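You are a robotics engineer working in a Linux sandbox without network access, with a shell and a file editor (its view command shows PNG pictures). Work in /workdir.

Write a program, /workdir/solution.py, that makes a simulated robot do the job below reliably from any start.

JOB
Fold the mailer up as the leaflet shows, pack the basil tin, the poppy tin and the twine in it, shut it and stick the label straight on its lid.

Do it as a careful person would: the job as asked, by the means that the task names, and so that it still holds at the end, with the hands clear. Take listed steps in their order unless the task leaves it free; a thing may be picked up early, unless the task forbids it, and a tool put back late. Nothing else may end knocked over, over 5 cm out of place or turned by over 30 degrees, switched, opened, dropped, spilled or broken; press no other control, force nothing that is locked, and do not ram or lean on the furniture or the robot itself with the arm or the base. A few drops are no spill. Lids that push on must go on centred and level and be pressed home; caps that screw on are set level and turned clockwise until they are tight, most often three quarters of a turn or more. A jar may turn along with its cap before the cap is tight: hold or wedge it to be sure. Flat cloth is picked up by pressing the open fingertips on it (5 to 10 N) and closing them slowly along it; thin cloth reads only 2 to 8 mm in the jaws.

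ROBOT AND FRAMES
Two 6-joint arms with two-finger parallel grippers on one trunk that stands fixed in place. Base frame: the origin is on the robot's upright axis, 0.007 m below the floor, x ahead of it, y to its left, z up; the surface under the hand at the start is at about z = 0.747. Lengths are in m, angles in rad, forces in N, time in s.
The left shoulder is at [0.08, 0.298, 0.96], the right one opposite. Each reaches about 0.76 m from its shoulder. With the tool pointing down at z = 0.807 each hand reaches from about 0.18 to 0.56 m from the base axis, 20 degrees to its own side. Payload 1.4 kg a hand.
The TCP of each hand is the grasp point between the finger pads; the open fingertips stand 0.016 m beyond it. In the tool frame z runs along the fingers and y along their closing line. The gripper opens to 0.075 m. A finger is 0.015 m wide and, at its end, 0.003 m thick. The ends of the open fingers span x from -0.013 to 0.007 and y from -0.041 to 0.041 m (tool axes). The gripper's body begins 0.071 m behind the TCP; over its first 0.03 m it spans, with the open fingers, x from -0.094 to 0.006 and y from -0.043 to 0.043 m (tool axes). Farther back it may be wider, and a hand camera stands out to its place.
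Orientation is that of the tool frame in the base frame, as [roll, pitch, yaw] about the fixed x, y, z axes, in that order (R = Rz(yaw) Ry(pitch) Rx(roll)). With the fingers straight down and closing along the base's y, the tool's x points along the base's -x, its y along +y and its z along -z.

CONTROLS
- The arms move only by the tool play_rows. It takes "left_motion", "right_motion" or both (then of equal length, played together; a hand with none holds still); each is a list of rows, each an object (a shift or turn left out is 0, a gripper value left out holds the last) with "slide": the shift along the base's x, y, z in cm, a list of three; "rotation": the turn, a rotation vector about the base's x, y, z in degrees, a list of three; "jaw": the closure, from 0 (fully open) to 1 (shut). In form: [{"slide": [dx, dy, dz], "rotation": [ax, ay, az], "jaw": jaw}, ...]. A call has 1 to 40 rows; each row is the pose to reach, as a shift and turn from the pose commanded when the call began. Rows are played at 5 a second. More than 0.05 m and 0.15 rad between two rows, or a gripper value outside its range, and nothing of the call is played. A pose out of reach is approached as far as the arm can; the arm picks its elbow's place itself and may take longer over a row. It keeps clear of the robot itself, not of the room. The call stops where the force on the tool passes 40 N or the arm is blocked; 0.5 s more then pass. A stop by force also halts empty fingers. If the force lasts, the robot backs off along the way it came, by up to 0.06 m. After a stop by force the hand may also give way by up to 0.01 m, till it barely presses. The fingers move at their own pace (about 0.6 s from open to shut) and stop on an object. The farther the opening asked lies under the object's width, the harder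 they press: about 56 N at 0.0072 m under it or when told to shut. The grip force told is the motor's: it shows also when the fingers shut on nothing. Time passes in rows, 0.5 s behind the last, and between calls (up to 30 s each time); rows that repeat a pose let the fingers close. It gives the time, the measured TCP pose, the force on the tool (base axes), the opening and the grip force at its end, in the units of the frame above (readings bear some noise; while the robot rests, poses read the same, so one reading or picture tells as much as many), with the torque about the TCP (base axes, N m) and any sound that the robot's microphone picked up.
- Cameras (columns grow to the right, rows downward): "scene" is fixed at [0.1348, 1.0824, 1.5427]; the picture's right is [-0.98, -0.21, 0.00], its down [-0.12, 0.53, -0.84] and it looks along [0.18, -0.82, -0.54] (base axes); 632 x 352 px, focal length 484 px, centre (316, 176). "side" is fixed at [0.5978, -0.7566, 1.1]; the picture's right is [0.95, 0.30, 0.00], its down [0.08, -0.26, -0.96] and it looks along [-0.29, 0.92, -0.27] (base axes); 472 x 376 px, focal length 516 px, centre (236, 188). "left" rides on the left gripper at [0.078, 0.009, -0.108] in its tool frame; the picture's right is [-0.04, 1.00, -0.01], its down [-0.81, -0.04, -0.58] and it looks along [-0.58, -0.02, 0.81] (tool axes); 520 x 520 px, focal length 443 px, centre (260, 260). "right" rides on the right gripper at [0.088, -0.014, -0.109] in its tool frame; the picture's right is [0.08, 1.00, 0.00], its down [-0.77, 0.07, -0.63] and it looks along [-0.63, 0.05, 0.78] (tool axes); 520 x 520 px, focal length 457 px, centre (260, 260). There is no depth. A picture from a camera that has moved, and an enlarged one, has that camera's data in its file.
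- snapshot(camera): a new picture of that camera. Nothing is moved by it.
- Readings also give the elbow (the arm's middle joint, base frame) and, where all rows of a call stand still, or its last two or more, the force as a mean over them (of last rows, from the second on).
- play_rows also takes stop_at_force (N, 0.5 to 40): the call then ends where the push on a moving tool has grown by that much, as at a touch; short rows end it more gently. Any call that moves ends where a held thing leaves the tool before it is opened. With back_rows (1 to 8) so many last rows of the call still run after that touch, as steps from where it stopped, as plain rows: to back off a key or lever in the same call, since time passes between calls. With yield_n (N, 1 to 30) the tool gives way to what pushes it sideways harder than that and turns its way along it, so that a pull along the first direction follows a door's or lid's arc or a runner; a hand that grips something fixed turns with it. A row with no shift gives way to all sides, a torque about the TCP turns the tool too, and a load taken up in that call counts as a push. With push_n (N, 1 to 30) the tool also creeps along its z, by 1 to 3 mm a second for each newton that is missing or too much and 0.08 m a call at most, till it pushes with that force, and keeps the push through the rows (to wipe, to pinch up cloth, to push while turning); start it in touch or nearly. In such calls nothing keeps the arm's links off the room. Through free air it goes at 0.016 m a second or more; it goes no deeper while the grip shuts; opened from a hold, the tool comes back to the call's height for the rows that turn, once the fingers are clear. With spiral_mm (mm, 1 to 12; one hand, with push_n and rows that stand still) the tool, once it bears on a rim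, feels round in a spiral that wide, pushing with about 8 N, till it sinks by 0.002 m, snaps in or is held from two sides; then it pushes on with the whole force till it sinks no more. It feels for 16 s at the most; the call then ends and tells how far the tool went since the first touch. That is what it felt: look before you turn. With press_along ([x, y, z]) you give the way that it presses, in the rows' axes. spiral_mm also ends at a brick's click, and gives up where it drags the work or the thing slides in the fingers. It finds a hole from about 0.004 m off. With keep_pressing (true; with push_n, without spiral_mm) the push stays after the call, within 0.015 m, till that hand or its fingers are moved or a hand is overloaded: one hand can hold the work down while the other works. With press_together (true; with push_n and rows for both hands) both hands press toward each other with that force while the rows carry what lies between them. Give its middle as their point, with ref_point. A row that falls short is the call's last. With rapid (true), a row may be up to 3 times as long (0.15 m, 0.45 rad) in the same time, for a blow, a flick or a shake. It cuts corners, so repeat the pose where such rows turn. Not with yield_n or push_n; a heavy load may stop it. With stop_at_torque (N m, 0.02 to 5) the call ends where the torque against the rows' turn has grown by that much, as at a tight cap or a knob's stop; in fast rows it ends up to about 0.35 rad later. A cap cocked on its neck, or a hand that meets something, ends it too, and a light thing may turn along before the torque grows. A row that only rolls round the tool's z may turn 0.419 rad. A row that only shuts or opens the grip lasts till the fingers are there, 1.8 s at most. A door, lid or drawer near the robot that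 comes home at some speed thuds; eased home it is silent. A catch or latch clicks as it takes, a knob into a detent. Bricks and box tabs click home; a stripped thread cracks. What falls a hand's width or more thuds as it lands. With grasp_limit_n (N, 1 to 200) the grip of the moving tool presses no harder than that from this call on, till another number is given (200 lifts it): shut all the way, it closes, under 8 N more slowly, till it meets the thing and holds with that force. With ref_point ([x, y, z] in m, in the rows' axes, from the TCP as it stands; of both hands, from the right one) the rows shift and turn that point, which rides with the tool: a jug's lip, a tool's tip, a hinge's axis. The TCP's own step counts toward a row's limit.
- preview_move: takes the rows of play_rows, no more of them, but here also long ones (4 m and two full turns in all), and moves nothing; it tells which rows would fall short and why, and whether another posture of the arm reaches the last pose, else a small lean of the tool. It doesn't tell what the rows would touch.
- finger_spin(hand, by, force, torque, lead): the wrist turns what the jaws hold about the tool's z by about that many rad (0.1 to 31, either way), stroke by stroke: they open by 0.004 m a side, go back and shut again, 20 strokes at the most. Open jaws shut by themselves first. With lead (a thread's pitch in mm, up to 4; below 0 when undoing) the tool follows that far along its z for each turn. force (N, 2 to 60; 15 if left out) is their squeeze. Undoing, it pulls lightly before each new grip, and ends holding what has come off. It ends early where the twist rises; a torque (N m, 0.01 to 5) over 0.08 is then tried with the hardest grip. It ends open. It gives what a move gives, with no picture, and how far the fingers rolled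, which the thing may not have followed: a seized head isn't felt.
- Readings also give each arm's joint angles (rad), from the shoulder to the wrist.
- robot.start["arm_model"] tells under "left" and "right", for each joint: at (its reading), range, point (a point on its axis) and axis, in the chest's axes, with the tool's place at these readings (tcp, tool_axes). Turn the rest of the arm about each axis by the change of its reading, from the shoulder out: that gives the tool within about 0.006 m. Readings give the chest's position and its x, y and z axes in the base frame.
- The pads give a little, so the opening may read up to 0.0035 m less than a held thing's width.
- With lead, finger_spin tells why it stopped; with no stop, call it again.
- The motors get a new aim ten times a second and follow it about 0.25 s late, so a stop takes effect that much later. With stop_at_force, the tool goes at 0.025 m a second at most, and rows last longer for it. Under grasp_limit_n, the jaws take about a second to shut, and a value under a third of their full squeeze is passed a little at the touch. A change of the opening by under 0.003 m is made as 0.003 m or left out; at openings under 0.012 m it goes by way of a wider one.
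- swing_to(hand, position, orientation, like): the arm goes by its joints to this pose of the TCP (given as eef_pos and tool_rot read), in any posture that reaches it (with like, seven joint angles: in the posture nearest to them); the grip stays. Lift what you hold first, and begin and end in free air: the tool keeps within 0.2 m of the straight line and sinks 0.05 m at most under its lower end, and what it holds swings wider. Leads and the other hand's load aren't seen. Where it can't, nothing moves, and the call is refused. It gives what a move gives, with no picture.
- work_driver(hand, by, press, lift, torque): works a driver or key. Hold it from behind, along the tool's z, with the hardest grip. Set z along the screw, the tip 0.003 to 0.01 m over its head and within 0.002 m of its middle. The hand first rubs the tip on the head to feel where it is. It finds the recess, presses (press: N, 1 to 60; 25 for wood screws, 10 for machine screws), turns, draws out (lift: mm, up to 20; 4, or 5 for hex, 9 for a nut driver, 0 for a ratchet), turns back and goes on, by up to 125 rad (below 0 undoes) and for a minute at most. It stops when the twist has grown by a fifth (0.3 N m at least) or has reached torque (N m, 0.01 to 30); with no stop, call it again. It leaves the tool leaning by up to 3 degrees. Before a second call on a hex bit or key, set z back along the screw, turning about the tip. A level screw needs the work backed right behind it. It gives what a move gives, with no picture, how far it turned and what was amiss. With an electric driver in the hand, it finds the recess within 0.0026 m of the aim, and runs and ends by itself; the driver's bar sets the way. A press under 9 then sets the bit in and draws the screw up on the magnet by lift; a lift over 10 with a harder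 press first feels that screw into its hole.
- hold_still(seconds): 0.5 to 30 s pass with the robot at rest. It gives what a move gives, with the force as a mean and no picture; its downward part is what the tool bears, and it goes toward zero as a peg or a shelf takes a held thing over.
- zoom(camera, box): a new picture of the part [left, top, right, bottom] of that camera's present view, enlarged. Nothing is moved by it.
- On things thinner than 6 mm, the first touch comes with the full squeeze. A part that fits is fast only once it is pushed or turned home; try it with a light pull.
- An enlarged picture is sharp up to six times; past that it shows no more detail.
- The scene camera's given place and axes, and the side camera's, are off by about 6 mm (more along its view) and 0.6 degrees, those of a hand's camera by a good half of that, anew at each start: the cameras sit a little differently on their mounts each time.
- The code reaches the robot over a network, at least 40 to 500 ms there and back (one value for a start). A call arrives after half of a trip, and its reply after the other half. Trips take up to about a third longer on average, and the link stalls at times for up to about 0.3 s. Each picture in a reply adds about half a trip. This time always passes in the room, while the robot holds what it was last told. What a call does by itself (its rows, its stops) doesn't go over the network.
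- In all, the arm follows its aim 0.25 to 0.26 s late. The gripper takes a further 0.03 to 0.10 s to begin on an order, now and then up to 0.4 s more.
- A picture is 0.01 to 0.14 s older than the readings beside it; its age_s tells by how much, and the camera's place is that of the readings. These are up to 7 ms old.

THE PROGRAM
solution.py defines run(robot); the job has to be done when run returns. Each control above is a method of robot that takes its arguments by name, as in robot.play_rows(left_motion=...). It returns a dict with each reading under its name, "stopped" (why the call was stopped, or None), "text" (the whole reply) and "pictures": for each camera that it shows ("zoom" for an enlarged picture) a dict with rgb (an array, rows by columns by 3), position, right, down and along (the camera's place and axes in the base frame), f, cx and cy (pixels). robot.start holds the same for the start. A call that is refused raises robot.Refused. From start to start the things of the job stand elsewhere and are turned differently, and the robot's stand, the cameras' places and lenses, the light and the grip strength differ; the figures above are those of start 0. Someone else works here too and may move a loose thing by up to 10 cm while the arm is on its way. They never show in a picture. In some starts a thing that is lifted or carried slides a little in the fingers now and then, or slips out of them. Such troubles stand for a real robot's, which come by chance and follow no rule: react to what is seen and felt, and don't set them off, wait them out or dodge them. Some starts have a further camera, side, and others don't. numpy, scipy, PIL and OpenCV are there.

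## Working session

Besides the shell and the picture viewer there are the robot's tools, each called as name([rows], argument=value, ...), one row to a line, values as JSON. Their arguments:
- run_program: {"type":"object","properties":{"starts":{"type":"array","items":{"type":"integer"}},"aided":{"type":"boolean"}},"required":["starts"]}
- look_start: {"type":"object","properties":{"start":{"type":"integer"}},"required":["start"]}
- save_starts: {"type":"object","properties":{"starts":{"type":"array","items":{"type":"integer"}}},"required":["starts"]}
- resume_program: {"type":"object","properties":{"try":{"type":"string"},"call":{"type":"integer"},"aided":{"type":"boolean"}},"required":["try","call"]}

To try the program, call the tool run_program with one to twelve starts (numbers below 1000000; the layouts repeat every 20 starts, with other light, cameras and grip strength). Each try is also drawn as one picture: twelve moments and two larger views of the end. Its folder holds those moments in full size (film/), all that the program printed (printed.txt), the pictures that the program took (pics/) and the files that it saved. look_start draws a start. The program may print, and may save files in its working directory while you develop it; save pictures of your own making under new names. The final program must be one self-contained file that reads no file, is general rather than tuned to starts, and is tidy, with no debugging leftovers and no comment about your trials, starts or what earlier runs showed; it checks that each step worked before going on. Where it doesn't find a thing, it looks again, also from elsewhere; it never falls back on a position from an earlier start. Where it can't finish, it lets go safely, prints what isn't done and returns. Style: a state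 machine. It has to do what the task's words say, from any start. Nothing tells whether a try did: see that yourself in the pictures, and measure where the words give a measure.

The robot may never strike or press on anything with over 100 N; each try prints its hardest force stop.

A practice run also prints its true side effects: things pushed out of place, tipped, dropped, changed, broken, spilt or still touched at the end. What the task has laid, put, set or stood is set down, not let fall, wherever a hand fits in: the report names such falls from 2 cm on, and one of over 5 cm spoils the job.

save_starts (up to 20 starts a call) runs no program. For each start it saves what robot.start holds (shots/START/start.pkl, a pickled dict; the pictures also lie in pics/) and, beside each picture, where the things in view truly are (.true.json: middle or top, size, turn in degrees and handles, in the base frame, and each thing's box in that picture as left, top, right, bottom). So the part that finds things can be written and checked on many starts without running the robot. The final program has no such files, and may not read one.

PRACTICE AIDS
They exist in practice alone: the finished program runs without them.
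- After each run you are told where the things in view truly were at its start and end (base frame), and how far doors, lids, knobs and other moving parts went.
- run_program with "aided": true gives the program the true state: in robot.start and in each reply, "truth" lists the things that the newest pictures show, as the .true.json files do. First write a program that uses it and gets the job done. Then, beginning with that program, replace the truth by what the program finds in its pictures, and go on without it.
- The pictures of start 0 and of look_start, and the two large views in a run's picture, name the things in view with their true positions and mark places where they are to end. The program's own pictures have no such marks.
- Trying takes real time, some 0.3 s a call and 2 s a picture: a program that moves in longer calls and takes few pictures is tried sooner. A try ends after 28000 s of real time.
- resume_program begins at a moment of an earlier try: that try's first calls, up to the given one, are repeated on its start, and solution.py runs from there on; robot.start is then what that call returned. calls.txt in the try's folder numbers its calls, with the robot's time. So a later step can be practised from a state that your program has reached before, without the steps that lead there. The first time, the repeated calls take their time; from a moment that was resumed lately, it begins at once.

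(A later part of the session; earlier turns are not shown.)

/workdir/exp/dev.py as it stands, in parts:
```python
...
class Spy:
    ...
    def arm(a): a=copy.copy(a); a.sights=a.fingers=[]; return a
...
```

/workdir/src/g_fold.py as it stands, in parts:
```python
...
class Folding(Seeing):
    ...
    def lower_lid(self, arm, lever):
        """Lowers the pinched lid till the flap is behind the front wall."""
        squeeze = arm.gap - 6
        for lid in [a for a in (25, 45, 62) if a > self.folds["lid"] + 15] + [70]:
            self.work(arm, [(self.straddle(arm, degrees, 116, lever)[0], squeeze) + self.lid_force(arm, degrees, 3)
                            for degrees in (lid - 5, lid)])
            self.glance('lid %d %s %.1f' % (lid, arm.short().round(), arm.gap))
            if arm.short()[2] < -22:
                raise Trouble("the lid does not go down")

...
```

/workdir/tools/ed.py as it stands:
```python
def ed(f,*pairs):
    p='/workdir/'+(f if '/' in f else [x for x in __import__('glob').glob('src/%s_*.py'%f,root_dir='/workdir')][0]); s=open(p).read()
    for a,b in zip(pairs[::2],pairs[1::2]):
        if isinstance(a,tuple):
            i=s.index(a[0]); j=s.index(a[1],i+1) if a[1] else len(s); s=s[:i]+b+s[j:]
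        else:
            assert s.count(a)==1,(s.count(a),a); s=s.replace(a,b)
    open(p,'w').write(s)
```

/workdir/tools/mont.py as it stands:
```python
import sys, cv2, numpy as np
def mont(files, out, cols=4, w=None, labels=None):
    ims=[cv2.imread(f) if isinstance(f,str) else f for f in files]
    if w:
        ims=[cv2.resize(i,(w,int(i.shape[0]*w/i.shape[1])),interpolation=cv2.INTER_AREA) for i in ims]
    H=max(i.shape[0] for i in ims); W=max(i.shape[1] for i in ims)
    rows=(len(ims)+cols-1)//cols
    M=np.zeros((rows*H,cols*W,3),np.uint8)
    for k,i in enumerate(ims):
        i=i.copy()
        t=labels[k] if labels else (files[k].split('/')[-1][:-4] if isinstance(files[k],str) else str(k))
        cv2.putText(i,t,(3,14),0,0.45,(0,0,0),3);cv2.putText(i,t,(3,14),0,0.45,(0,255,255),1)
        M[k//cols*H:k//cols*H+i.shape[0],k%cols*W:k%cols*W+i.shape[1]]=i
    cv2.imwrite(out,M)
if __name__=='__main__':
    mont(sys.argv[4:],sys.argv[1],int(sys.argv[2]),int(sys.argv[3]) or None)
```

```bash
cd /workdir; python3 - <<'EOF'
exec(open('tools/ed.py').read())
ed('g', "squeeze = arm.gap - 6", "squeeze = arm.gap - 3.5")
EOF
P=runs/084_start207/pics; ls $P | grep png | awk -F_ '$1>380 && $1<520' | tr '\n' ' '; cat src/cc_shape.py
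```

```text
381_left.png 382_right.png 410_left.png 411_right.png 440_left.png 441_right.png 461_left.png 462_right.png 482_left.png 483_right.png 492_left.png 493_right.png 498_left.png 499_right.png # ------------------------------------------------ the folded mailer in view

OUTLINES = [np.c_[panel[3], np.zeros(len(panel[3]))] for panel in PANELS.values()]
RIM_POINTS, RIM_NORMALS, RIM_PANELS, RIM_CUT = panel_rims(5.0)
BLANK_CORNER = vec(-112, -222)
PANEL_MAP = sum((number + 1) * within(panel[3], np.indices((380, 445)).transpose(1, 2, 0) + BLANK_CORNER + 0.43)
                for number, panel in enumerate(PANELS.values())) - 1


def panel_frames(mailer, folds):
    return mailer @ np.array(list(panel_poses(folds).values()))


def carry(frames, points, weight=1):
    """Each point, or with no weight each direction, by its own frame."""
    return np.einsum("nij,nj->ni", frames[:, :3, :3], points) + weight * frames[:, :3, 3]


def fill(mask, pixels):
    cv2.fillPoly(mask, [np.round(8 * np.clip(pixels, -4000, 4000)).astype(np.int32)], 1, shift=3)


def disc(radius):
    return cv2.getStructuringElement(cv2.MORPH_ELLIPSE, (2 * radius + 1,) * 2)


def arm_mask(picture, arms):
    """Where the arms may show in a picture."""
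    mask = np.zeros(picture.rgb.shape[:2], np.uint8)
    for arm in arms:
        middles, radii = arm.balls(arm.q, arm.gap, laden=False)
        pixels, depths = picture.project(middles), apply(inv(picture.pose), middles)[:, 2]
        across = apply(inv(arm.tip), middles)[:, 1]
        for finger in (radii == 0) & (depths > 20) & (across > 0), (radii == 0) & (depths > 20) & (across < 0):
            if finger.sum() > 2:
                fill(mask, cv2.convexHull(pixels[finger].astype(np.float32))[:, 0])
        for k in np.flatnonzero((radii > 0) & (depths > radii + 15) & picture.holds(pixels, -300)):
            cv2.circle(mask, pixels[k].astype(int).tolist(), int(1.15 * picture.f * radii[k] / depths[k]), 1, -1)
    return cv2.dilate(mask, disc(6))


class CardView:
    """What a picture shows of the card: its green faces, and its brown cut edges as thin lines across them."""

    def __init__(self, picture, arms):
        self.picture, self.eye, self.free = picture, picture.pose[:3, 3], 1 - arm_mask(picture, arms).astype(np.float32)
        rgb = picture.smooth(0.9)
        green = (greenness(rgb) - picture.card_green + 0.19).astype(np.float32)
        green = np.maximum(green, 0.4 - rgb[..., 0] / 25)
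        self.green = np.clip(green, -0.25, 0.4)
        self.faces = np.clip(green / 0.1, -self.free, 1)
        lines = cv2.morphologyEx(self.green, cv2.MORPH_BLACKHAT, disc(5))
        self.lines = (np.clip(cv2.GaussianBlur(lines, (0, 0), 1.2) / 0.2, 0, 1) - 0.3) * self.free

    def near_faces(self, frames):
        """For each panel, the way from its middle plane to the face that the camera sees."""
        return CARD / 2 * np.sign(np.sum((self.eye - frames[:, :3, 3]) * frames[:, :3, 2], 1, keepdims=True)) * Z

    def silhouette(self, frames):
        mask = np.zeros(self.green.shape, np.uint8)
        for frame, outline, face in zip(frames, OUTLINES, self.near_faces(frames)):
            fill(mask, self.picture.project(apply(frame, outline + face)))
        return mask

    def in_sight(self, frames, points):
        local = (np.vstack([self.eye, points]) - frames[:, None, :3, 3]) @ frames[:, :3, :3]
        eye, local = local[:, :1], local[:, 1:]
        panel, index = np.nonzero(local[..., 2] * np.sign(eye[..., 2]) < -1)
        a, b = eye[panel, 0], local[panel, index]
        cells = (a + (b - a) * a[:, 2:] / (a - b)[:, 2:])[:, :2] - BLANK_CORNER
        behind = PANEL_MAP[tuple(np.clip(cells, 0, vec(*PANEL_MAP.shape) - 1).astype(int).T)] == panel
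        return np.bincount(index[behind], minlength=len(points)) == 0

    def rims(self, frames, points):
        """The rims' pixels, outward normals and lengths, how wide their cut faces show, and which are in view."""
        own, normals = frames[RIM_PANELS], RIM_NORMALS
        places = carry(own, points)
        pixels = self.picture.project(places)
        along, out, thick = (self.picture.project(places + carry(own, way, 0)) - pixels
                             for way in (np.cross(Z, normals), normals, CARD * Z + 0 * normals))
        across = unit(along[:, ::-1] * (-1, 1) + 1e-9)
        across *= np.where(np.sum(across * out, 1, keepdims=True) < 0, -1, 1)
        facing = RIM_CUT & (np.sum((self.eye - places) * carry(own, normals, 0), 1) > 0)
        seen = self.picture.holds(pixels, 4) & self.in_sight(frames, places)
        return pixels, across, 5 * np.linalg.norm(along, axis=1), facing * np.abs(np.sum(thick * across, 1)), seen

    def score(self, frames):
        """How many pixels bear a shape out, less those that speak against it."""
        pixels, _, lengths, widths, seen = self.rims(frames, RIM_POINTS)
        lines = np.sum(sample(self.lines, pixels[None])[0] * lengths * np.minimum(widths, 3) * seen)
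        return self.faces.sum(where=self.silhouette(frames).view(bool)) + 2 * lines

    def matches(self, frames, reach):
        """Rim points at which the green should end, with the pixels where it does; and how many were looked for."""
        points = RIM_POINTS + self.near_faces(frames)[RIM_PANELS]
        pixels, across, lengths, widths, seen = self.rims(frames, points)
        outermost = sample(self.silhouette(frames), (pixels + 4 * across)[None])[0] == 0
        wanted = seen & (outermost | (widths > 2)) & (sample(self.free, pixels[None])[0] == 1) & (lengths > 2)
        steps = np.arange(-reach, reach + 1.0)
        probes = pixels[:, None] + steps[:, None] * across[:, None]
        drop = -np.gradient(sample(self.green, probes), axis=1) * sample(self.free, probes)
        best = np.argmax(np.sqrt(drop.clip(0)) * (1 - 0.6 * (steps / reach) ** 2), axis=1)
        found = pixels + across * (peak_offsets(drop, best) - reach)[:, None]
        keep = wanted & (drop[np.arange(len(best)), best] > 0.035)
        weights = np.where(RIM_CUT[keep], 1, 0.5)[:, None]
        return RIM_PANELS[keep], points[keep], found[keep], across[keep] * weights, wanted.sum()


def refine_shape(views, mailer, folds, leeway, reaches):
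    """Fits the mailer's place and folds to the edges near where they are expected; each camera may be a little off."""
    def shape(v):
        return mailer @ pose((*v[:2], 0), rot(Z, v[2])), dict(zip(folds, np.add(list(folds.values()), v[3:20])))

    def misfit(v):
        frames = panel_frames(*shape(v))
        gaps = [np.sum((view.picture.project(carry(frames[panels], points) + shift) - found) * across, 1)
                for view, (panels, points, found, across, _), shift in zip(views, matches, v[20:].reshape(-1, 3))]
        return np.concatenate(gaps) / (1.5 + reach / 3)

    spread = np.r_[30, 30, 10, [leeway[name] for name in folds], [1.2] * 3 * len(views)]
    x = 0 * spread
    for reach in reaches:
        frames = panel_frames(*shape(x))
        matches = [view.matches(pose(shift) @ frames, reach) for view, shift in zip(views, x[20:].reshape(-1, 3))]
        x, _ = gauss_newton(misfit, x, spread, 2, 0.6)
    shifts = [pose(shift) for shift in x[20:].reshape(-1, 3)]
    return *shape(x), shifts, np.sum(np.abs(misfit(x)) < 0.8) / max(60, sum(match[-1] for match in matches))


def fit_shape(views, mailer, guesses, ranges, fixed):
    """The place and folds that agree best with the views, and the share of the edges that were found.

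    Each guess gives all folds; those that have a range of angles are searched for over it."""
    def score(mailer, folds, shifts=(np.eye(4),) * len(views)):
        frames = panel_frames(mailer, folds)
        return sum(view.score(shift @ frames) for view, shift in zip(views, shifts))

    def placed(mailer, folds):
        for step in 16, 8, 4:
            moves = [pose(s * step * way) for s, way in product((1, -1), (X, Y))]
            moves += [pose(R=rot(Z, s * step / 2.5)) for s in (1, -1)]
            for _ in range(15):
                before = mailer
                mailer = max([mailer] + [mailer @ move for move in moves], key=lambda T: score(T, folds))
                if mailer is before:
                    break
        return mailer, folds

    def fitted(mailer, folds):
        leeway = {name: 0.05 if name in fixed else 8 if name in ranges else 2.5 for name in PANELS}
        leeway["floor"] = 8 if folds["floor"] > 5 else 0.05
        mailer, folds, shifts, _ = refine_shape(views, mailer, folds, leeway, (12, 6))
        for name, angles in list(ranges.items()) * (1 + (len(ranges) > 1)):
            options = [{**folds, name: degrees} for degrees in (folds[name], *angles)]
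            folds = max(options,
                        key=lambda new: score(mailer, new, shifts) - min(200, 5 * abs(new[name] - folds[name])))
        return refine_shape(views, mailer, folds, leeway, (10, 7, 5))

    fits = []
    for shape in sorted((placed(mailer, guess) for guess in guesses), key=lambda shape: -score(*shape))[:3]:
        fits.append(fitted(*shape))
        if fits[-1][3] > 0.93:
            break
    mailer, folds, _, share = max(fits, key=lambda fit: score(*fit[:3]))
    return mailer, folds, share
```

```bash
cd /workdir; cat src/b_model.py; cat src/e_site.py
```

```text
# ------------------------------------------------------- the mailer's shape
# Mailer frame: origin in the middle of the floor panel, x toward the lid, y to the left; mm.

CARD = 3.0


def mirrored(half):
    return half + [(x, -y) for x, y in half[::-1] if y]


def mailer_panels():
    """Each panel's parent, a point and the axis of its crease, and its outline in the flat blank."""
    panels = {
        "floor": (None, 54 * X, Y, mirrored([(-54, 103.3), (54, 103.3)])),
        "front": ("floor", -54 * X, Y, mirrored([(-97.7, 0), (-99.2, 5.5), (-103.2, 9.5), (-108.7, 11),
                                                  (-108.7, 101.6), (-54, 101.6)])),
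        "back": ("floor", 54 * X, -Y, mirrored([(54, 101.6), (109.5, 101.6)])),
        "lid": ("back", 108.8 * X, -Y, mirrored([(109.5, 93.6), (214.5, 93.6)])),
        "flap": ("lid", 213 * X, -Y, mirrored([(214.5, 88.4), (241.5, 88.4), (249.9, 86.7), (257.1, 82),
                                               (261.8, 74.8), (263.5, 66.4)])),
    }
    ear = [(57.3, 101.6), (57.3, 146.3), (62.3, 151.3), (90.8, 151.3), (105.2, 126.5), (106.8, 101.6)]
    wing = [(111.8, 93.6), (113.2, 100), (117.5, 108.5), (124, 116.5), (133, 124), (144, 131.8), (156.3, 139.3),
            (191.7, 139.3), (207.8, 93.6)]
    for side, s in (("left", 1), ("right", -1)):
        for name, parent, crease, outline in (
                ("front ear", "front", 100, [(-x, y) for x, y in ear]),
                ("back ear", "back", 100, ear),
                ("outer", "floor", 103.3, [(-55.5, 103.3), (-55.5, 159.8), (55.5, 159.8), (55.5, 103.3)]),
                ("top", side + " outer", 158.3, [(-51.5, 159.8), (-51.5, 165.1), (51.5, 165.1), (51.5, 159.8)]),
                ("inner", side + " top", 165.1, [(-51.5, 165.1), (-48.8, 219.3), (48.8, 219.3), (51.5, 165.1)]),
                ("wing", "lid", 92.3, wing)):
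            panels[f"{side} {name}"] = (parent, s * crease * Y, s * X, [(x, s * y) for x, y in outline])
    return panels


PANELS = mailer_panels()


def panel_poses(folds):
    """Pose of each panel in the mailer frame, from the fold angles in degrees; the floor's is its tipping back."""
    poses = {}
    for name, (parent, point, axis, _) in PANELS.items():
        poses[name] = poses.get(parent, np.eye(4)) @ hinge(point, axis, folds.get(name, 0))
    return poses


def within(outline, points):
    """Which of the points lie inside the polygon."""
    x, y = points[..., 0], points[..., 1]
    inside = np.zeros(x.shape, bool)
    for (x0, y0), (x1, y1) in zip(outline, np.roll(outline, -1, 0)):
        if y0 != y1:
            inside ^= ((y0 > y) != (y1 > y)) & (x < x0 + (y - y0) * (x1 - x0) / (y1 - y0))
    return inside


def on_blank(points):
    return np.any([within(panel[3], points) for panel in PANELS.values()], axis=0)


def rim(outline, step):
    """Points along a polygon, with their outward normals."""
    points, normals = [], []
    corners = np.c_[np.array(outline, float), np.zeros(len(outline))]
    for a, b in zip(corners, np.roll(corners, -1, 0)):
        count = max(1, round(np.linalg.norm(b - a) / step))
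        normal = unit(np.cross(b - a, Z))
        if within(outline, (a + b) / 2 + 0.1 * normal):
            normal = -normal
        points += [a + (b - a) * (k + 0.5) / count for k in range(count)]
        normals += [normal] * count
    return np.array(points), np.array(normals)


def panel_rims(step):
    """Points along the panels' rims, their outward normals, their panels' numbers and where the card is cut."""
    parts = []
    for number, panel in enumerate(PANELS.values()):
        points, normals = rim(panel[3], step)
        joined = on_blank(points + 0.5 * normals) | on_blank(points + 3 * normals)
        parts.append((points, normals, np.full(len(points), number), ~joined))
    return [np.concatenate(column) for column in zip(*parts)]


def surface(outline, step):
    """Points that cover a polygon."""
    low, high = np.min(outline, 0), np.max(outline, 0)
    grid = np.array([(x, y, 0) for x, y in product(*map(np.arange, low + step / 2, high, (step, step)))])
    return np.vstack([grid[within(outline, grid)], rim(outline, step)[0]])


SURFACES = {name: surface(panel[3], 6) for name, panel in PANELS.items()}


def card_points(mailer, folds):
    return np.vstack([apply(mailer @ T, SURFACES[name]) for name, T in panel_poses(folds).items()])

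# ------------------------------------------------------------ hand placing

class Site:
    """Hand poses about a frame, written for the left hand and mirrored for the right one."""

    def __init__(self, frame, arm):
        self.frame, self.mirror = frame, vec(1, arm.sign, 1)

    def __call__(self, point, attitude, gap=0.0, finger=None):
        """Waypoint with the fingertips' middle at the point, or the tip of the finger that lies toward `finger`."""
        R = pointing(*(self.mirror * way for way in attitude))
        aside = 0 if finger is None else np.sign(R[:, 1] @ (self.mirror * finger)) * gap / 2
        return self.frame @ pose(self.mirror * point - aside * R[:, 1], R), gap

    def force(self, *newtons):
        return (self.frame[:3, :3] @ (self.mirror * newtons),)


def lean(ahead, inward, camera):
    """Attitude of fingers that point down, leaning by so many degrees ahead and toward the other arm."""
    return vec(np.tan(np.radians(ahead)), -np.tan(np.radians(inward)), -1), camera


def bulge(attitude, way, length):
    """How far the shut fingers stand out from their tips' middle in a direction, over so much of their length."""
    outline = [(x, y * (1.6 + 0.18 * back), -back) for back in (0, length) for x in (6.5, -7 - back) for y in (1, -1)]
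    return (np.array(outline) @ pointing(*attitude).T @ way).max()


def bearing(degrees):
    """Camera side that is turned outward from the robot's side by so much."""
    return rot(Z, -degrees) @ -X


def box_distance(points, low, high):
    beyond = np.maximum(np.subtract(low, points), np.subtract(points, high))
    return np.linalg.norm(np.maximum(beyond, 0), axis=-1) + np.minimum(beyond.max(-1), 0)


def feeder_distance(label, points):
    """Distance from the feeder, and from the end of the label that stands out over it."""
    local = apply(inv(label), points)
    return np.minimum(box_distance(local, (-20, -61, -99), (101, 61, 2)),
                      box_distance(local, (-43, -31, -2), (0, 31, 2)))


def zone_distance(zones, point):
    """Distance along the table from the nearest of the zones, each given by points that span it."""
    return -max(cv2.pointPolygonTest(cv2.convexHull(zone[:, :2].astype(np.float32)), point[:2].tolist(), True)
                for zone in zones)


def swung(panel, degrees, point):
    """Where a point of the flat blank gets to when its panel alone is folded."""
    return apply(hinge(*PANELS[panel][1:3], degrees), point)


class Good:
    """A tin or the twine: an upright drum."""

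    def __init__(self, top, radius):
        self.top, self.radius = top, radius

    def distance(self, points):
        return np.maximum(np.hypot(*(points - self.top).T[:2]) - self.radius, points[:, 2] - self.top[2])


class Workplace(Body):
    """What is known of the things on the table, and moves that keep clear of them."""

    def __init__(self, robot):
        super().__init__(robot)
        self.mailer, self.feeder, self.goods = None, None, {}
        self.folds, self.measured, self.utmost = (dict.fromkeys(PANELS, 0.0) for _ in range(3))
        self.fixed = set()

    @property
    def table(self):
        return self.mailer[2, 3] - CARD / 2

    def other(self, arm):
        return self.left if arm is self.right else self.right

    def site(self, arm, offset=0 * Z):
        return Site(pose(offset) @ self.mailer @ pose(1.0 * Z), arm)

    def rest(self, arm):
        return pose((250, arm.sign * 430, 985), pointing((0.1, 0.1 * arm.sign, -1), (-1, -0.6 * arm.sign, 0))), OPEN

    def gauge(self, arm, *ignored):
        """A function that tells how much room (mm) the arm has at given joint angles and gap."""
        card, idle = cKDTree(card_points(self.mailer, self.folds)), self.other(arm)
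        middles, sizes = idle.balls(idle.q, idle.gap)
        obstacles = {"card": lambda points: card.query(points, distance_upper_bound=90)[0] - CARD,
                     "stand": lambda points: box_distance(points, (-200, -440, 0), (170, 440, 850)),
                     "arm": lambda points: (cdist(points, middles) - sizes).min(1) - 15,
                     **{name: good.distance for name, good in self.goods.items()}}
        if self.feeder is not None:
            obstacles["feeder"] = lambda points: feeder_distance(self.feeder, points)

        def room(q, gap):
            points, radii = arm.balls(q, gap)
            distances = [distance(points) for name, distance in obstacles.items() if name not in ignored]
            return (np.array(distances + [points[:, 2] - self.table + 20 * (radii == 0)]) - radii).min()

        return room

    def ease(self, arm, waypoints, room):
        """The least room at these waypoints, with the joints' stops counted in; below zero they can't be used."""
        joints = [(arm.joints_for(tip), gap) for tip, gap in waypoints]
        return min(min(200 * (arm.chain.margin(q) - 0.05), room(q, gap)) for q, gap in joints)

    def travel(self, arm, waypoint, speed=200):
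        """Takes a hand through free air, by the shortest of a few routes that keeps clear of everything."""
        (goal, gap), room = waypoint, self.gauge(arm)
        if np.allclose(goal, arm.goal) and gap == arm.gap_aim:
            return

        def detours(tip):
            ways = -70 * tip[:3, 2], 70 * Z, 150 * Z - 40 * X, vec(-20, 110 * arm.sign, 70)
            return [[]] + [[arm.joints_for(T)] for T in (pose(way) @ tip for way in ways) if arm.margin(T) > 0]

        ends = [arm.joints_near(arm.goal), arm.joints_near(goal)]
        middles = [[], [arm.joints_for(self.rest(arm)[0])]]
        routes = [np.array(ends[:1] + sum(stops, []) + ends[1:])
                  for stops in product(detours(arm.goal), middles, detours(goal))]
        first, last, best = room(ends[0], arm.gap), room(ends[1], gap), (-np.inf, None)
        for stops in sorted(routes, key=lambda route: np.abs(np.diff(route, axis=0)).sum()):
            joints = np.vstack([np.linspace(a, b, 2 + int(np.abs((b - a) * (2, 2, 1.5, 1, 1, 1)).max() / 0.11))[1:]
                                for a, b in zip(stops, stops[1:])])
            gaps, steps = np.linspace(arm.gap_aim, gap, len(joints) + 1)[1:], np.arange(len(joints))
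            wanted = np.minimum(first + 2 * steps, last + 2 * steps[::-1]).clip(max=20) - 2
            spare = min(room(q, g) - least for q, g, least in zip(joints, gaps, wanted))
            if spare > best[0] + 1:
                best = spare, [(arm.tip_at(q, 0, arm.errors), g) for q, g in zip(joints[:-1], gaps)]
            if spare >= 0:
                break
        self.trace(f'{arm.side} travel spare {best[0]:.0f} ends {first:.0f} {last:.0f}', best[0] < 0 or last < 2)
        if best[0] < -14:
            raise OutOfReach(f"the {arm.side} hand has no free way to {goal[:3, 3].round()}")
        self.move({arm: best[1] + [waypoint]}, speed)

    def look_from(self, arm, waypoint):
        """Takes a picture from this waypoint, or from as near to it as the hand gets."""
        with suppress(OutOfReach):
            self.travel(arm, waypoint)
        return self.look(arm)

    def view(self, arm, point, distance, turned=0):
        """Takes a picture of a point from above, the camera's bearing as near to the given one as there is room."""
        room, options = self.gauge(arm), []
        toward = unit((arm.chain.base - point) * (1, 1, 0))
        for slant, side in product((10, 22, 35, 48), (0, 45, -45, 90, -90)):
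            up = Z * np.cos(np.radians(slant)) + toward * np.sin(np.radians(slant))
            R = pointing(-up, rot(Z, -arm.sign * side) @ toward) @ rot(Y, 24)
            waypoint = pose(point + distance * up - R @ (85, 0, -124), R), arm.gap_aim if arm.carrying else OPEN
            options.append((min(15, self.ease(arm, [waypoint], room)) - slant / 10 - abs(side - turned) / 45, waypoint))
        return self.look_from(arm, max(options, key=lambda option: option[0])[1])
```

```bash
cd /workdir; P=runs/084_start207/pics; python3 tools/mont.py v/a.png 4 400 $P/410_left.png $P/440_left.png $P/461_left.png $P/482_left.png $P/411_right.png $P/441_right.png $P/462_right.png $P/483_right.png $P/492_left.png $P/493_right.png $P/498_left.png $P/499_right.png; sed -n 408,485p runs/084_start207/calls.txt | cut -c1-150 | head -40; ./show 085_start207 RIGHT_EARS LEFT_SIDE
```

```text
408 941.5 s snapshot
409 945.9 s play_rows
410 947.2 s play_rows
411 949.0 s play_rows
412 950.6 s play_rows
413 951.7 s play_rows
414 952.9 s play_rows
415 955.8 s play_rows
416 957.3 s play_rows
417 960.9 s play_rows
418 963.2 s play_rows
419 965.7 s play_rows
420 966.9 s play_rows
421 970.6 s play_rows
422 972.2 s play_rows
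423 974.3 s play_rows
424 977.5 s play_rows
425 980.8 s play_rows
426 982.4 s hold_still
427 982.8 s snapshot
428 983.5 s snapshot
429 989.7 s play_rows
430 991.5 s play_rows
431 992.9 s play_rows
432 997.0 s play_rows
433 1003.2 s play_rows
434 1005.8 s play_rows
435 1011.5 s play_rows
436 1013.1 s hold_still
437 1013.6 s snapshot
438 1014.2 s snapshot
439 1021.1 s play_rows
440 1023.5 s play_rows
441 1029.4 s play_rows
442 1031.0 s hold_still
443 1031.4 s snapshot
444 1032.0 s snapshot
445 1037.1 s play_rows
446 1040.4 s play_rows
447 1044.2 s play_rows
RIGHT_EARS #0 call 319 t 740
 dragged [array([-12., 3., -3.]), array([-7., 5., -5.])]
 fit [329] 0.97 moved -1 -1 2.7 | 
 hold [1. 1.9 0.1] [-0.1 -0. -0. ] force [ 3.7 -4.2 11.9]
 right back ear 60:0.6/1 110:0.8/-1 150:0.6/-1 151:0.5/1 70:0.0/1
 right front ear 60 [348] d [-2 0 0] 0.0 RFE=52 F=93 RBE=82 LFE=-41 B=64
 right front ear 110 [350] d [-2 0 0] 0.1 RFE=110
 right front ear 60:0.6/6 110:1.5/-4 150:0.7/-3 151:0.3/-1 70:0.0/1
 fit [360] 0.70 moved 1 -1 0.3 RFE=75 RBE=80 | 
LEFT_EARS #0 call 360 t 833
 hold [-0.8 0.7 0.3] [-0. -0.1 0.2] force [ 1.9 3.4 10.8]
 left back ear 60:0.6/1 110:0.8/-1 150:0.5/0 151:0.5/-0 70:0.0/1
 left front ear 60 [378] d [-3 0 0] -0.1 LFE=61 RFE=79 LBE=85
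 left front ear 110 [380] d [-3 0 0] -0.1 LFE=108 F=90
 left front ear 60:0.6/3 110:1.1/-2 150:0.7/-1 151:0.4/1 70:0.0/1
 fit [390] 0.72 moved 0 1 -0.1 LFE=72 LBE=82 | LFE=72/78 F=92/87
LEFT_SIDE #0 call 390 t 904
```

View /workdir/v/a.png

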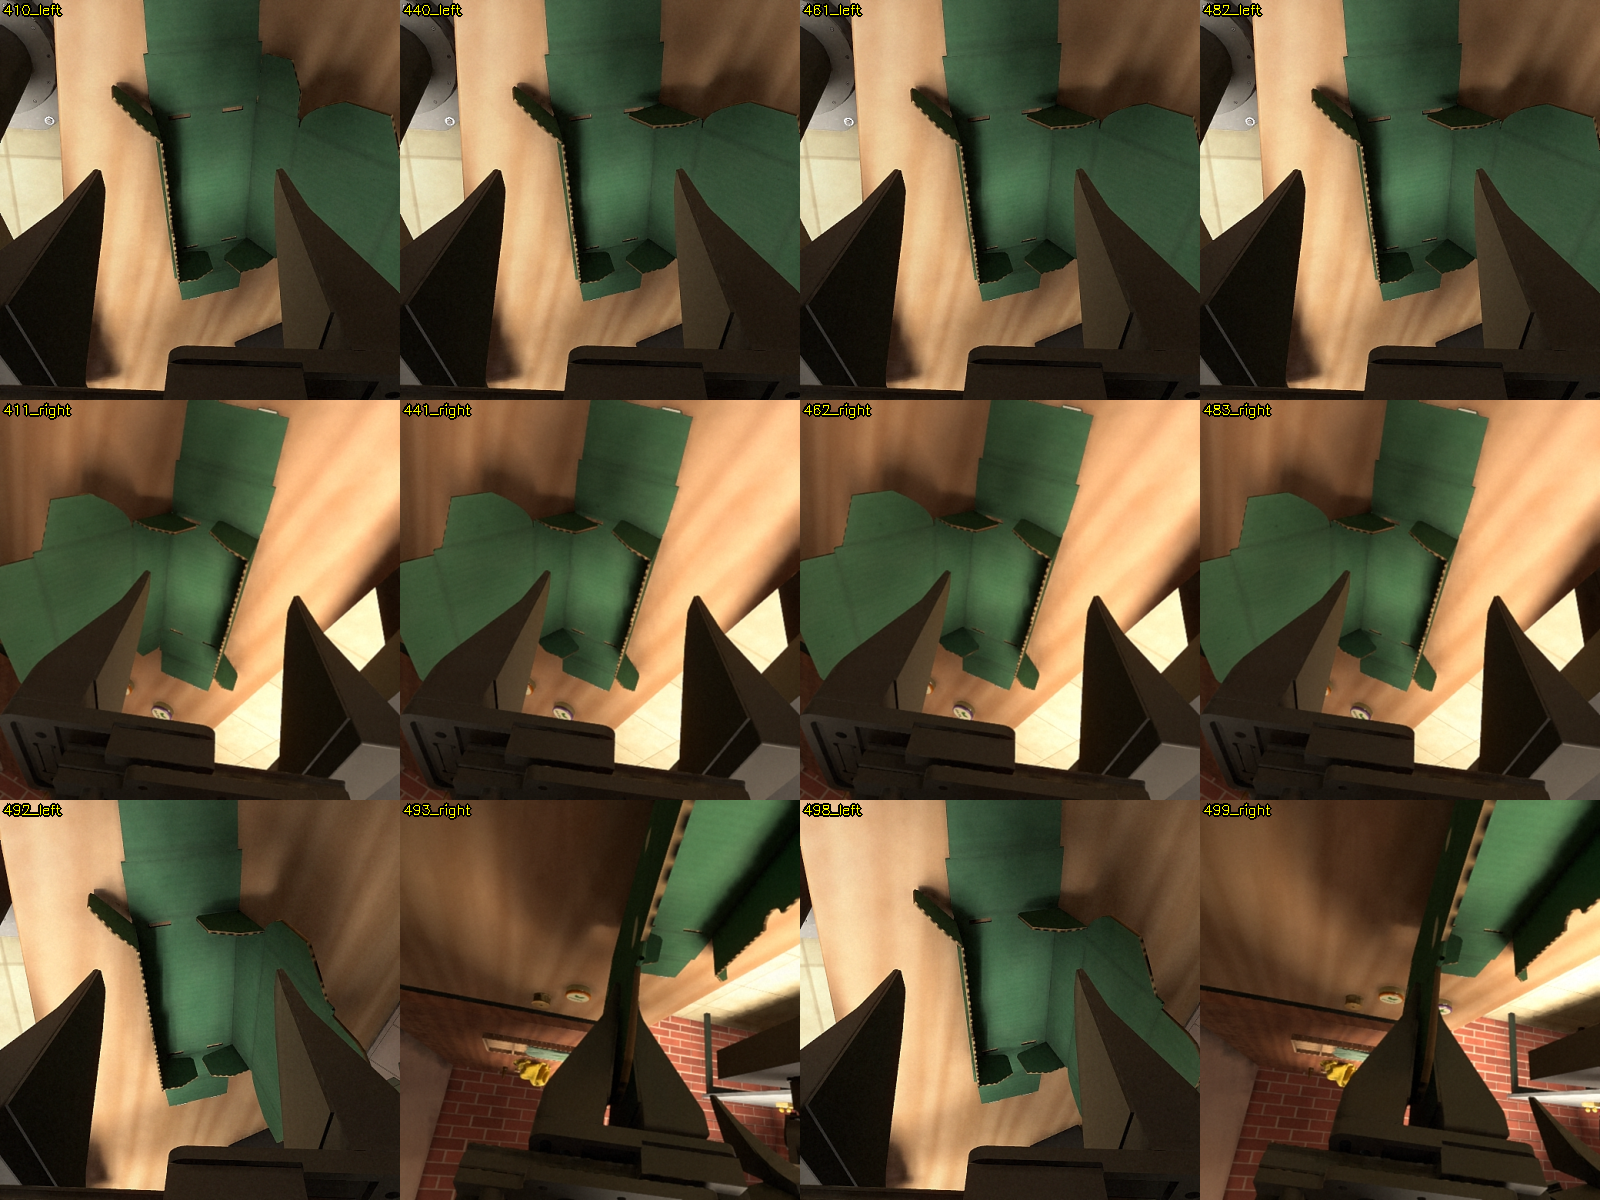

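```bash
cd /workdir; ls tools; cat exp/dev.py; ls runs/085_start207 | tr '\n' ' '; cat runs/084_start207/pics/440_left.json; cat runs/084_start207/printed.txt; sed -n 1,60p src/c_vision.py
```

```text
att.py
caldata.py
calfit.py
camerr.py
cover.py
cover2.py
cover3.py
dry.py
ed.py
final.py
gtest.py
head.txt
htest.py
lay.py
layouts.py
lens.py
load.py
logs.py
mont.py
mtest.py
plot.py
probe.py
stations.py
util.py


import pickle, os, time, sys, zlib, copy, traceback
np.set_printoptions(precision=1,suppress=True,linewidth=200)
FINE=1.5; STATE=None; GLANCE='^$'; VIEW=['scene',(0,0,70),400]; STOP=None; AID=('measure','spot_goods','spot_label','check_label'); LOG=[]; steps=None; DRY=False
def say(*a):
    with open('trace.txt','a') as f: print(*a,file=f)
class Spy:
    """development wrapper: counts calls, keeps truth"""
    def __init__(s,robot): s.r=robot; s.start=robot.start; s.Refused=robot.Refused; s.n=0; s.seen={}; s.t=0
    @property
    def truth(s): return list(s.seen.values())
    def __getattr__(s,name):
        def f(**k):
            r=getattr(s.r,name)(**k); s.n+=1; s.t=r.get('time',s.t)
            if s.n>2200: say('TOO MANY CALLS'); raise Halt
            if name in('zoom','snapshot'):
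                s.seen.update({t['name']:t for t in r.get('truth') or []})
                if 'heard' in r['text']: say('  [%d]'%s.n,r['text'])
            else:
                s.seen={}; s.grip={h:r.get(h+'_grip_force',0) for h in('left','right')}
                extra=[l for l in r['text'].split('\n') if not l.startswith(('time','stops so','left_','right_','chest','left joints','right joints'))]
                big=[(h[0],np.round(r[h+'_ft_force'])) for h in('left','right') if np.linalg.norm(r.get(h+'_ft_force',0))>33]
                if big: say('  [%d] force'%s.n,*big[0])
                extra=[l.replace('; the commanded pose is now the measured one','').replace('out of reach, approached as far as the arm can: ','') for l in extra]
                if extra: say('  [%d]'%s.n,extra)
            return r
        return f
def save(job,tag):
    r=job.robot
    pickle.dump(({k:v for k,v in job.__dict__.items() if k not in('robot','mishaps','attempts')},r.n),open(f'state_{r.n}_{tag}.pkl','wb'))
def restore(robot,path):
    d,n=pickle.load(open(path,'rb')); job=Job.__new__(Job); job.__dict__.update(d); job.robot=robot; job.mishaps=Trouble,robot.Refused; robot.n=n; job.attempts=Counter(); return job
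for _c in (Arm,Chain,Picture,Good):
    _c.__module__='__main__'; setattr(sys.modules['__main__'],_c.__name__,_c)
def peek(job,cam,P,w):
    if cam not in job.robot.start['pictures'] and not STATE: cam='scene'
    if not hasattr(job,'_pk'): job._pk={}
    if cam in('left','right'):
        a=getattr(job,cam); p=job._pk[cam]=job._pk.get(cam) or job.look(a); p.pose=a.tip@a.mount@nudge(a.errors[a.MOUNT])
    if cam not in job._pk: job._pk[cam]=Picture(job.robot.snapshot(camera=cam)['pictures'][cam])
    p=job._pk[cam]; P=apply(job.mailer,P); u=p.project(P); h=w*p.f/np.linalg.norm(P-p.pose[:3,3])/2
    job.robot.zoom(camera=cam,box=[int(v) for v in (*np.clip(u-h,0,p.size-10),*np.clip(u+h,10,p.size))])
TN={'front wall':'front','back wall':'back','lid':'lid','tuck flap':'flap'}
for _s in('left','right'): TN.update({_s+' front ear':_s+' front ear',_s+' back ear':_s+' back ear',_s+' outer wall':_s+' outer',_s+' wall top':_s+' top',_s+' inner wall':_s+' inner',_s+' lid wing':_s+' wing'})
CEN={'floor':(0,0,0),'front':(-81.3,0,0),'back':(81.7,0,0),'lid':(161.5,0,0)}
for _n,_s in(('left',1),('right',-1)):
    for _k,_v in{'front ear':(-80.2,123.5),'back ear':(80.1,123.5),'inner':(0,192.2),'outer':(0,131),'top':(0,161.9),'wing':(162.2,112.1)}.items(): CEN[f'{_n} {_k}']=(_v[0],_s*_v[1],0)
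def true_state(T):
    folds={TN[t['name'][7:]]:t['now'] for t in T if t['name'][7:] in TN}; C={TN[t['name'][7:]]:t['centre'] for t in T if t['name'][7:] in TN}
    m=[t for t in T if t['name']=='mailer']
    for t in T if m else []:
        n=TN.get(t['name'][7:],''); wall=n.split()[1] if n.endswith('ear') else None
        if wall and wall not in folds and not m[0]['tilt']:
            a=rot(Z,-m[0]['yaw']-90)@t['axis']*(1 if n[0]=='l' else -1); folds[wall]=np.degrees(np.arctan2(a[2]*(1 if wall=='back' else -1),a[0]))
    if not m: return None,folds
    C['floor']=m[0]['centre']; P=panel_poses(folds)
    def known(n): return n=='floor' or (n in folds and known(PANELS[n][0]))
    N=[n for n in C if known(n) and n in CEN]
    A=np.array([apply(P[n],CEN[n]) for n in N]); B=1000*np.array([C[n] for n in N]); yaw=np.radians(m[0]['yaw']+90)
    if len(N)>2:
        a=(A-A.mean(0))[:,:2]@[1,1j]; b=(B-B.mean(0))[:,:2]@[1,1j]; yaw=np.clip(np.angle((b*a.conj()).sum()),yaw-.009,yaw+.009)
    R=rotvec(yaw*Z); return pose(B.mean(0)-R@A.mean(0),R),folds

def abbr(k): return ''.join(w[0] for w in k.split()).upper()+('l' if k=='flap' else 'loor' if k=='floor' else '')
def log(job,kind,pictures,**k):
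    def light(p): p=copy.copy(p); p.rgb=cv2.imencode('.png',p.rgb)[1]; return p
    def arm(a): a=copy.copy(a); a.sights=a.fingers=[]; return a
    with open('log.pkl','ab') as f: pickle.dump(dict(kind=kind,n=job.robot.n,step=job.step_name,pictures=[light(p) for p in pictures],arms=[arm(a) for a in job.arms],mailer=job.mailer,folds=dict(job.folds),goods=dict(job.goods),feeder=job.feeder,tie=getattr(job,'tie',None),truth=job.robot.truth,**k),f)
def tell(job,tag):
    M,f=true_state(job.robot.truth)
    d=np.eye(4) if M is None else inv(job.mailer)@job.tie@M; shown=job.__dict__.setdefault('shown',{}); ch={k:v for k,v in f.items() if abs(v-shown.get(k,0))>FINE}; shown.update(ch)
    tilt=[t['tilt'] for t in job.robot.truth if t['name']=='mailer']
    say(' ',tag,'[%d]'%job.robot.n,'d',d[:3,3].round().astype(int),'%.1f'%yaw_of(d),'tilt%s'%tilt if tilt!=[0] else '',' '.join(abbr(k)+('=%.0f' if FINE>1 else '=%.1f')%v for k,v in ch.items()))
    return M,f
def trace(job,tag,cond=True):
    if cond: say('   ',tag)
def glance(job,tag):
    if re.search(GLANCE,job.step_name+' '+tag): peek(job,*VIEW); tell(job,tag)
class Halt(BaseException): pass
def checkpoint(job,step,attempt):
    job.step_name=step.name; save(job,step.name); say(f'{step.name} #{attempt} call {job.robot.n} t {job.robot.t:.0f}'); SEQ.append(step.name)
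    if step.name==STOP or attempt>=TRIES.get(step.name,9): raise Halt
SEQ=[]; TRIES={}
DBG=[]
def fitted(job,pictures,m,ff,share,loose):
    log(job,'measure',pictures,measured=dict(job.measured),fixed=set(job.fixed),loose=loose,fit=(m,ff,share)); M,f=true_state(job.robot.truth)
    d=inv(job.mailer)@m; ch=' '.join(abbr(k)+'=%.0f'%v for k,v in ff.items() if abs(v-job.measured[k])>6)
    s='  fit [%d] %.2f moved %.0f %.0f %.1f %s'%(job.robot.n,share,*d[:2,3],yaw_of(d),ch)
    if M is not None:
        d=inv(job.tie@M)@m; s+=' | err %.1f %.1f %.1f '%(*d[:2,3],yaw_of(d))+' '.join(f'{abbr(k)}={ff[k]:.0f}/{v:.0f}' for k,v in f.items() if abs(ff[k]-v)>(3 if k in('front','back') else 6))
    say(s)
_gi,_li=Job.goods_in,Job.label_in
def goods_in(job,p):
    log(job,'goods',[p]); F=_gi(job,p)
    T={t['name']:apply(job.tie,1000*vec(*t['centre'])) for t in job.robot.truth if t['name'] in GOODS}
    say('  goods [%d]'%job.robot.n,*[n[0]+str(g.top[:2].astype(int))+('err'+str((g.top-T[n])[:2].round().astype(int)) if n in T else '') for n,g in F.items()]); return F
def true_label(job):
    return next((job.tie@pose(1000*np.array(t['centre']),rot(Z,t['yaw']+90)) for t in job.robot.truth if t['name']=='label'),None)
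def held(job,p,L,kind='held',**k):
    log(job,kind,[p],**k); T=true_label(job)
    say(' ',kind,'[%d]'%job.robot.n,None if L is None else '%s %.1f'%(L[:3,3].round(),yaw_of(L))+('' if T is None else ' err %s %.1f'%((L-T)[:3,3],yaw_of(L)-yaw_of(T))),'%.2f'%DBG[-1][1])
def label_in(job,p,guess=None):
    L=_li(job,p,guess); held(job,p,L,'label',guess=guess); return L
Job.fitted,Job.goods_in,Job.label_in,Job.held=fitted,goods_in,label_in,held
_print=print
def print(*a,**k):
    _print(*a,**k)
    if not k and a and str(a[0]).startswith(('Trouble','Not done','The ')): say('!!',*a)
def finale(job):
    job.clear_view(); peek(job,'scene',(0,0,40),320); M,f=tell(job,'end'); L=true_label(job)
    if M is not None and L is not None: L=inv(job.tie@M)@L; print('label at',L[:3,3],'%.1f'%yaw_of(L))
_find=Job.find_mailer
def find_mailer(job):
    _find(job); job.z0=job.mailer[2,3]
    if job.robot.truth: job.tie=job.mailer@inv(true_state(job.robot.truth)[0])
Job.find_mailer,Job.trace,Job.glance,Job.checkpoint=find_mailer,trace,glance,checkpoint
_settle=Job.settle
def settle(job,*arms,**k):
    a=arms[0]; s0=a.short(); _settle(job,*arms,**k)
    if np.linalg.norm(a.short())>4.5: say('    unsettled [%d]'%job.robot.n,s0.round(),a.short().round(),'q',a.q,'lag',(1000*a.lag).round(),'F',a.force.round())
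Job.settle=settle
def run(robot):
    global STATE
    if robot.start.get('time',9)<1: STATE=None
    if isinstance(STATE,dict): STATE=STATE[min(STATE,key=lambda t:abs(t-robot.start['time']))]
    job=restore(Spy(robot),STATE) if STATE else Job(Spy(robot))
    try: steps(job) if steps else job.run(Step[job.step_name] if STATE else Step.FIND) or finale(job)
    except Halt: pass
    except Exception: print(traceback.format_exc()[-600:]); say(traceback.format_exc())
    print(' '.join(f'{k}{v if v>1 else ""}' for k,v in Counter(SEQ).items()))
calls.txt film film.png log.pkl pics printed.txt solution.py state_122_SQUARE.pkl state_1_FIND.pkl state_200_LIFT.pkl state_219_LIFT.pkl state_239_FRONT.pkl state_277_BACK.pkl state_319_RIGHT_EARS.pkl state_360_LEFT_EARS.pkl state_390_LEFT_SIDE.pkl state_437_RIGHT_SIDE.pkl state_475_BASIL.pkl state_509_POPPY.pkl state_541_TWINE.pkl state_574_WING.pkl state_57_CLEAR.pkl state_601_FLAP.pkl state_635_SHUT.pkl state_662_HOME.pkl state_678_LABEL.pkl state_730_RUB.pkl state_78_CLEAR.pkl state_99_CLEAR.pkl trace.txt {"position": [0.2729, 0.2244, 1.0423], "right": [0.9675, 0.0123, 0.2527], "down": [-0.1609, -0.7409, 0.6521], "along": [0.1953, -0.6716, -0.7148], "f": 420.7, "cx": 260.0, "cy": 260.0, "age_s": 0.035}The label lies 5 mm and 1 degrees from its place.
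# ------------------------------------------------------------------ vision

class Picture:
    def __init__(self, data, card_green=0.3):
        self.card_green = card_green
        self.rgb = np.asarray(data["rgb"], np.uint8)
        axes = Rotation.from_matrix(np.array([data["right"], data["down"], data["along"]]).T).as_matrix()
        self.told = pose(1000 * np.asarray(data["position"]), axes)
        self.pose = self.told
        self.f, self.centre = data["f"], vec(data["cx"], data["cy"]) - 0.5
        self.size = vec(*self.rgb.shape[1::-1])

    def project(self, points, camera=None):
        local = apply(inv(self.pose if camera is None else camera), points)
        return self.centre + self.f * local[..., :2] / np.maximum(local[..., 2:], 5.0)

    def rays(self, pixels):
        flat = (np.asarray(pixels, float) - self.centre) / self.f
        return np.concatenate([flat, np.ones_like(flat[..., :1])], -1) @ self.pose[:3, :3].T

    def on_level(self, pixels, height):
        rays = self.rays(pixels)
        return self.pose[:3, 3] + rays * (height - self.pose[2, 3]) / np.minimum(rays[..., 2:], -1e-3)

    def holds(self, pixels, border=2):
        return np.all((pixels > border) & (pixels < self.size - 1 - border), axis=-1)

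    def hidden(self, points, balls, margin=8):
        """Which of the points lie behind any of the balls."""
        rays, middles = points - self.pose[:3, 3], balls[0] - self.pose[:3, 3]
        along = unit(rays) @ middles.T
        nearest = np.clip(along, 0, np.linalg.norm(rays, axis=1, keepdims=True))
        return np.any(np.sum(middles ** 2, 1) + nearest * (nearest - 2 * along) < (balls[1] + margin) ** 2, axis=1)

    def smooth(self, sigma):
        return cv2.GaussianBlur(self.rgb.astype(np.float32), (0, 0), sigma)


def sample(image, pixels):
    """Interpolated values of an image on a two-dimensional array of pixels."""
    pixels = np.clip(pixels, -1e4, 1e4).astype(np.float32)
    return cv2.remap(image, pixels[..., 0], pixels[..., 1], cv2.INTER_LINEAR, borderMode=cv2.BORDER_REPLICATE)


def greenness(rgb):
    return np.log((rgb[..., 1] + 8) / (rgb[..., 0] + 8))


def card_mask(picture):
    green = greenness(picture.smooth(1.2)) > picture.card_green - 0.19
    return cv2.morphologyEx(green.astype(np.uint8), cv2.MORPH_OPEN, np.ones((3, 3), np.uint8))


def peak_offsets(scores, index):
    """Sub-sample place of the given peak in each row."""
    index = np.clip(index, 1, scores.shape[1] - 2)
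    a, b, c = (scores[np.arange(len(index)), index + k] for k in (-1, 0, 1))
    return index + np.clip(0.5 * (a - c) / np.minimum(a - 2 * b + c, -1e-6), -1, 1)
```

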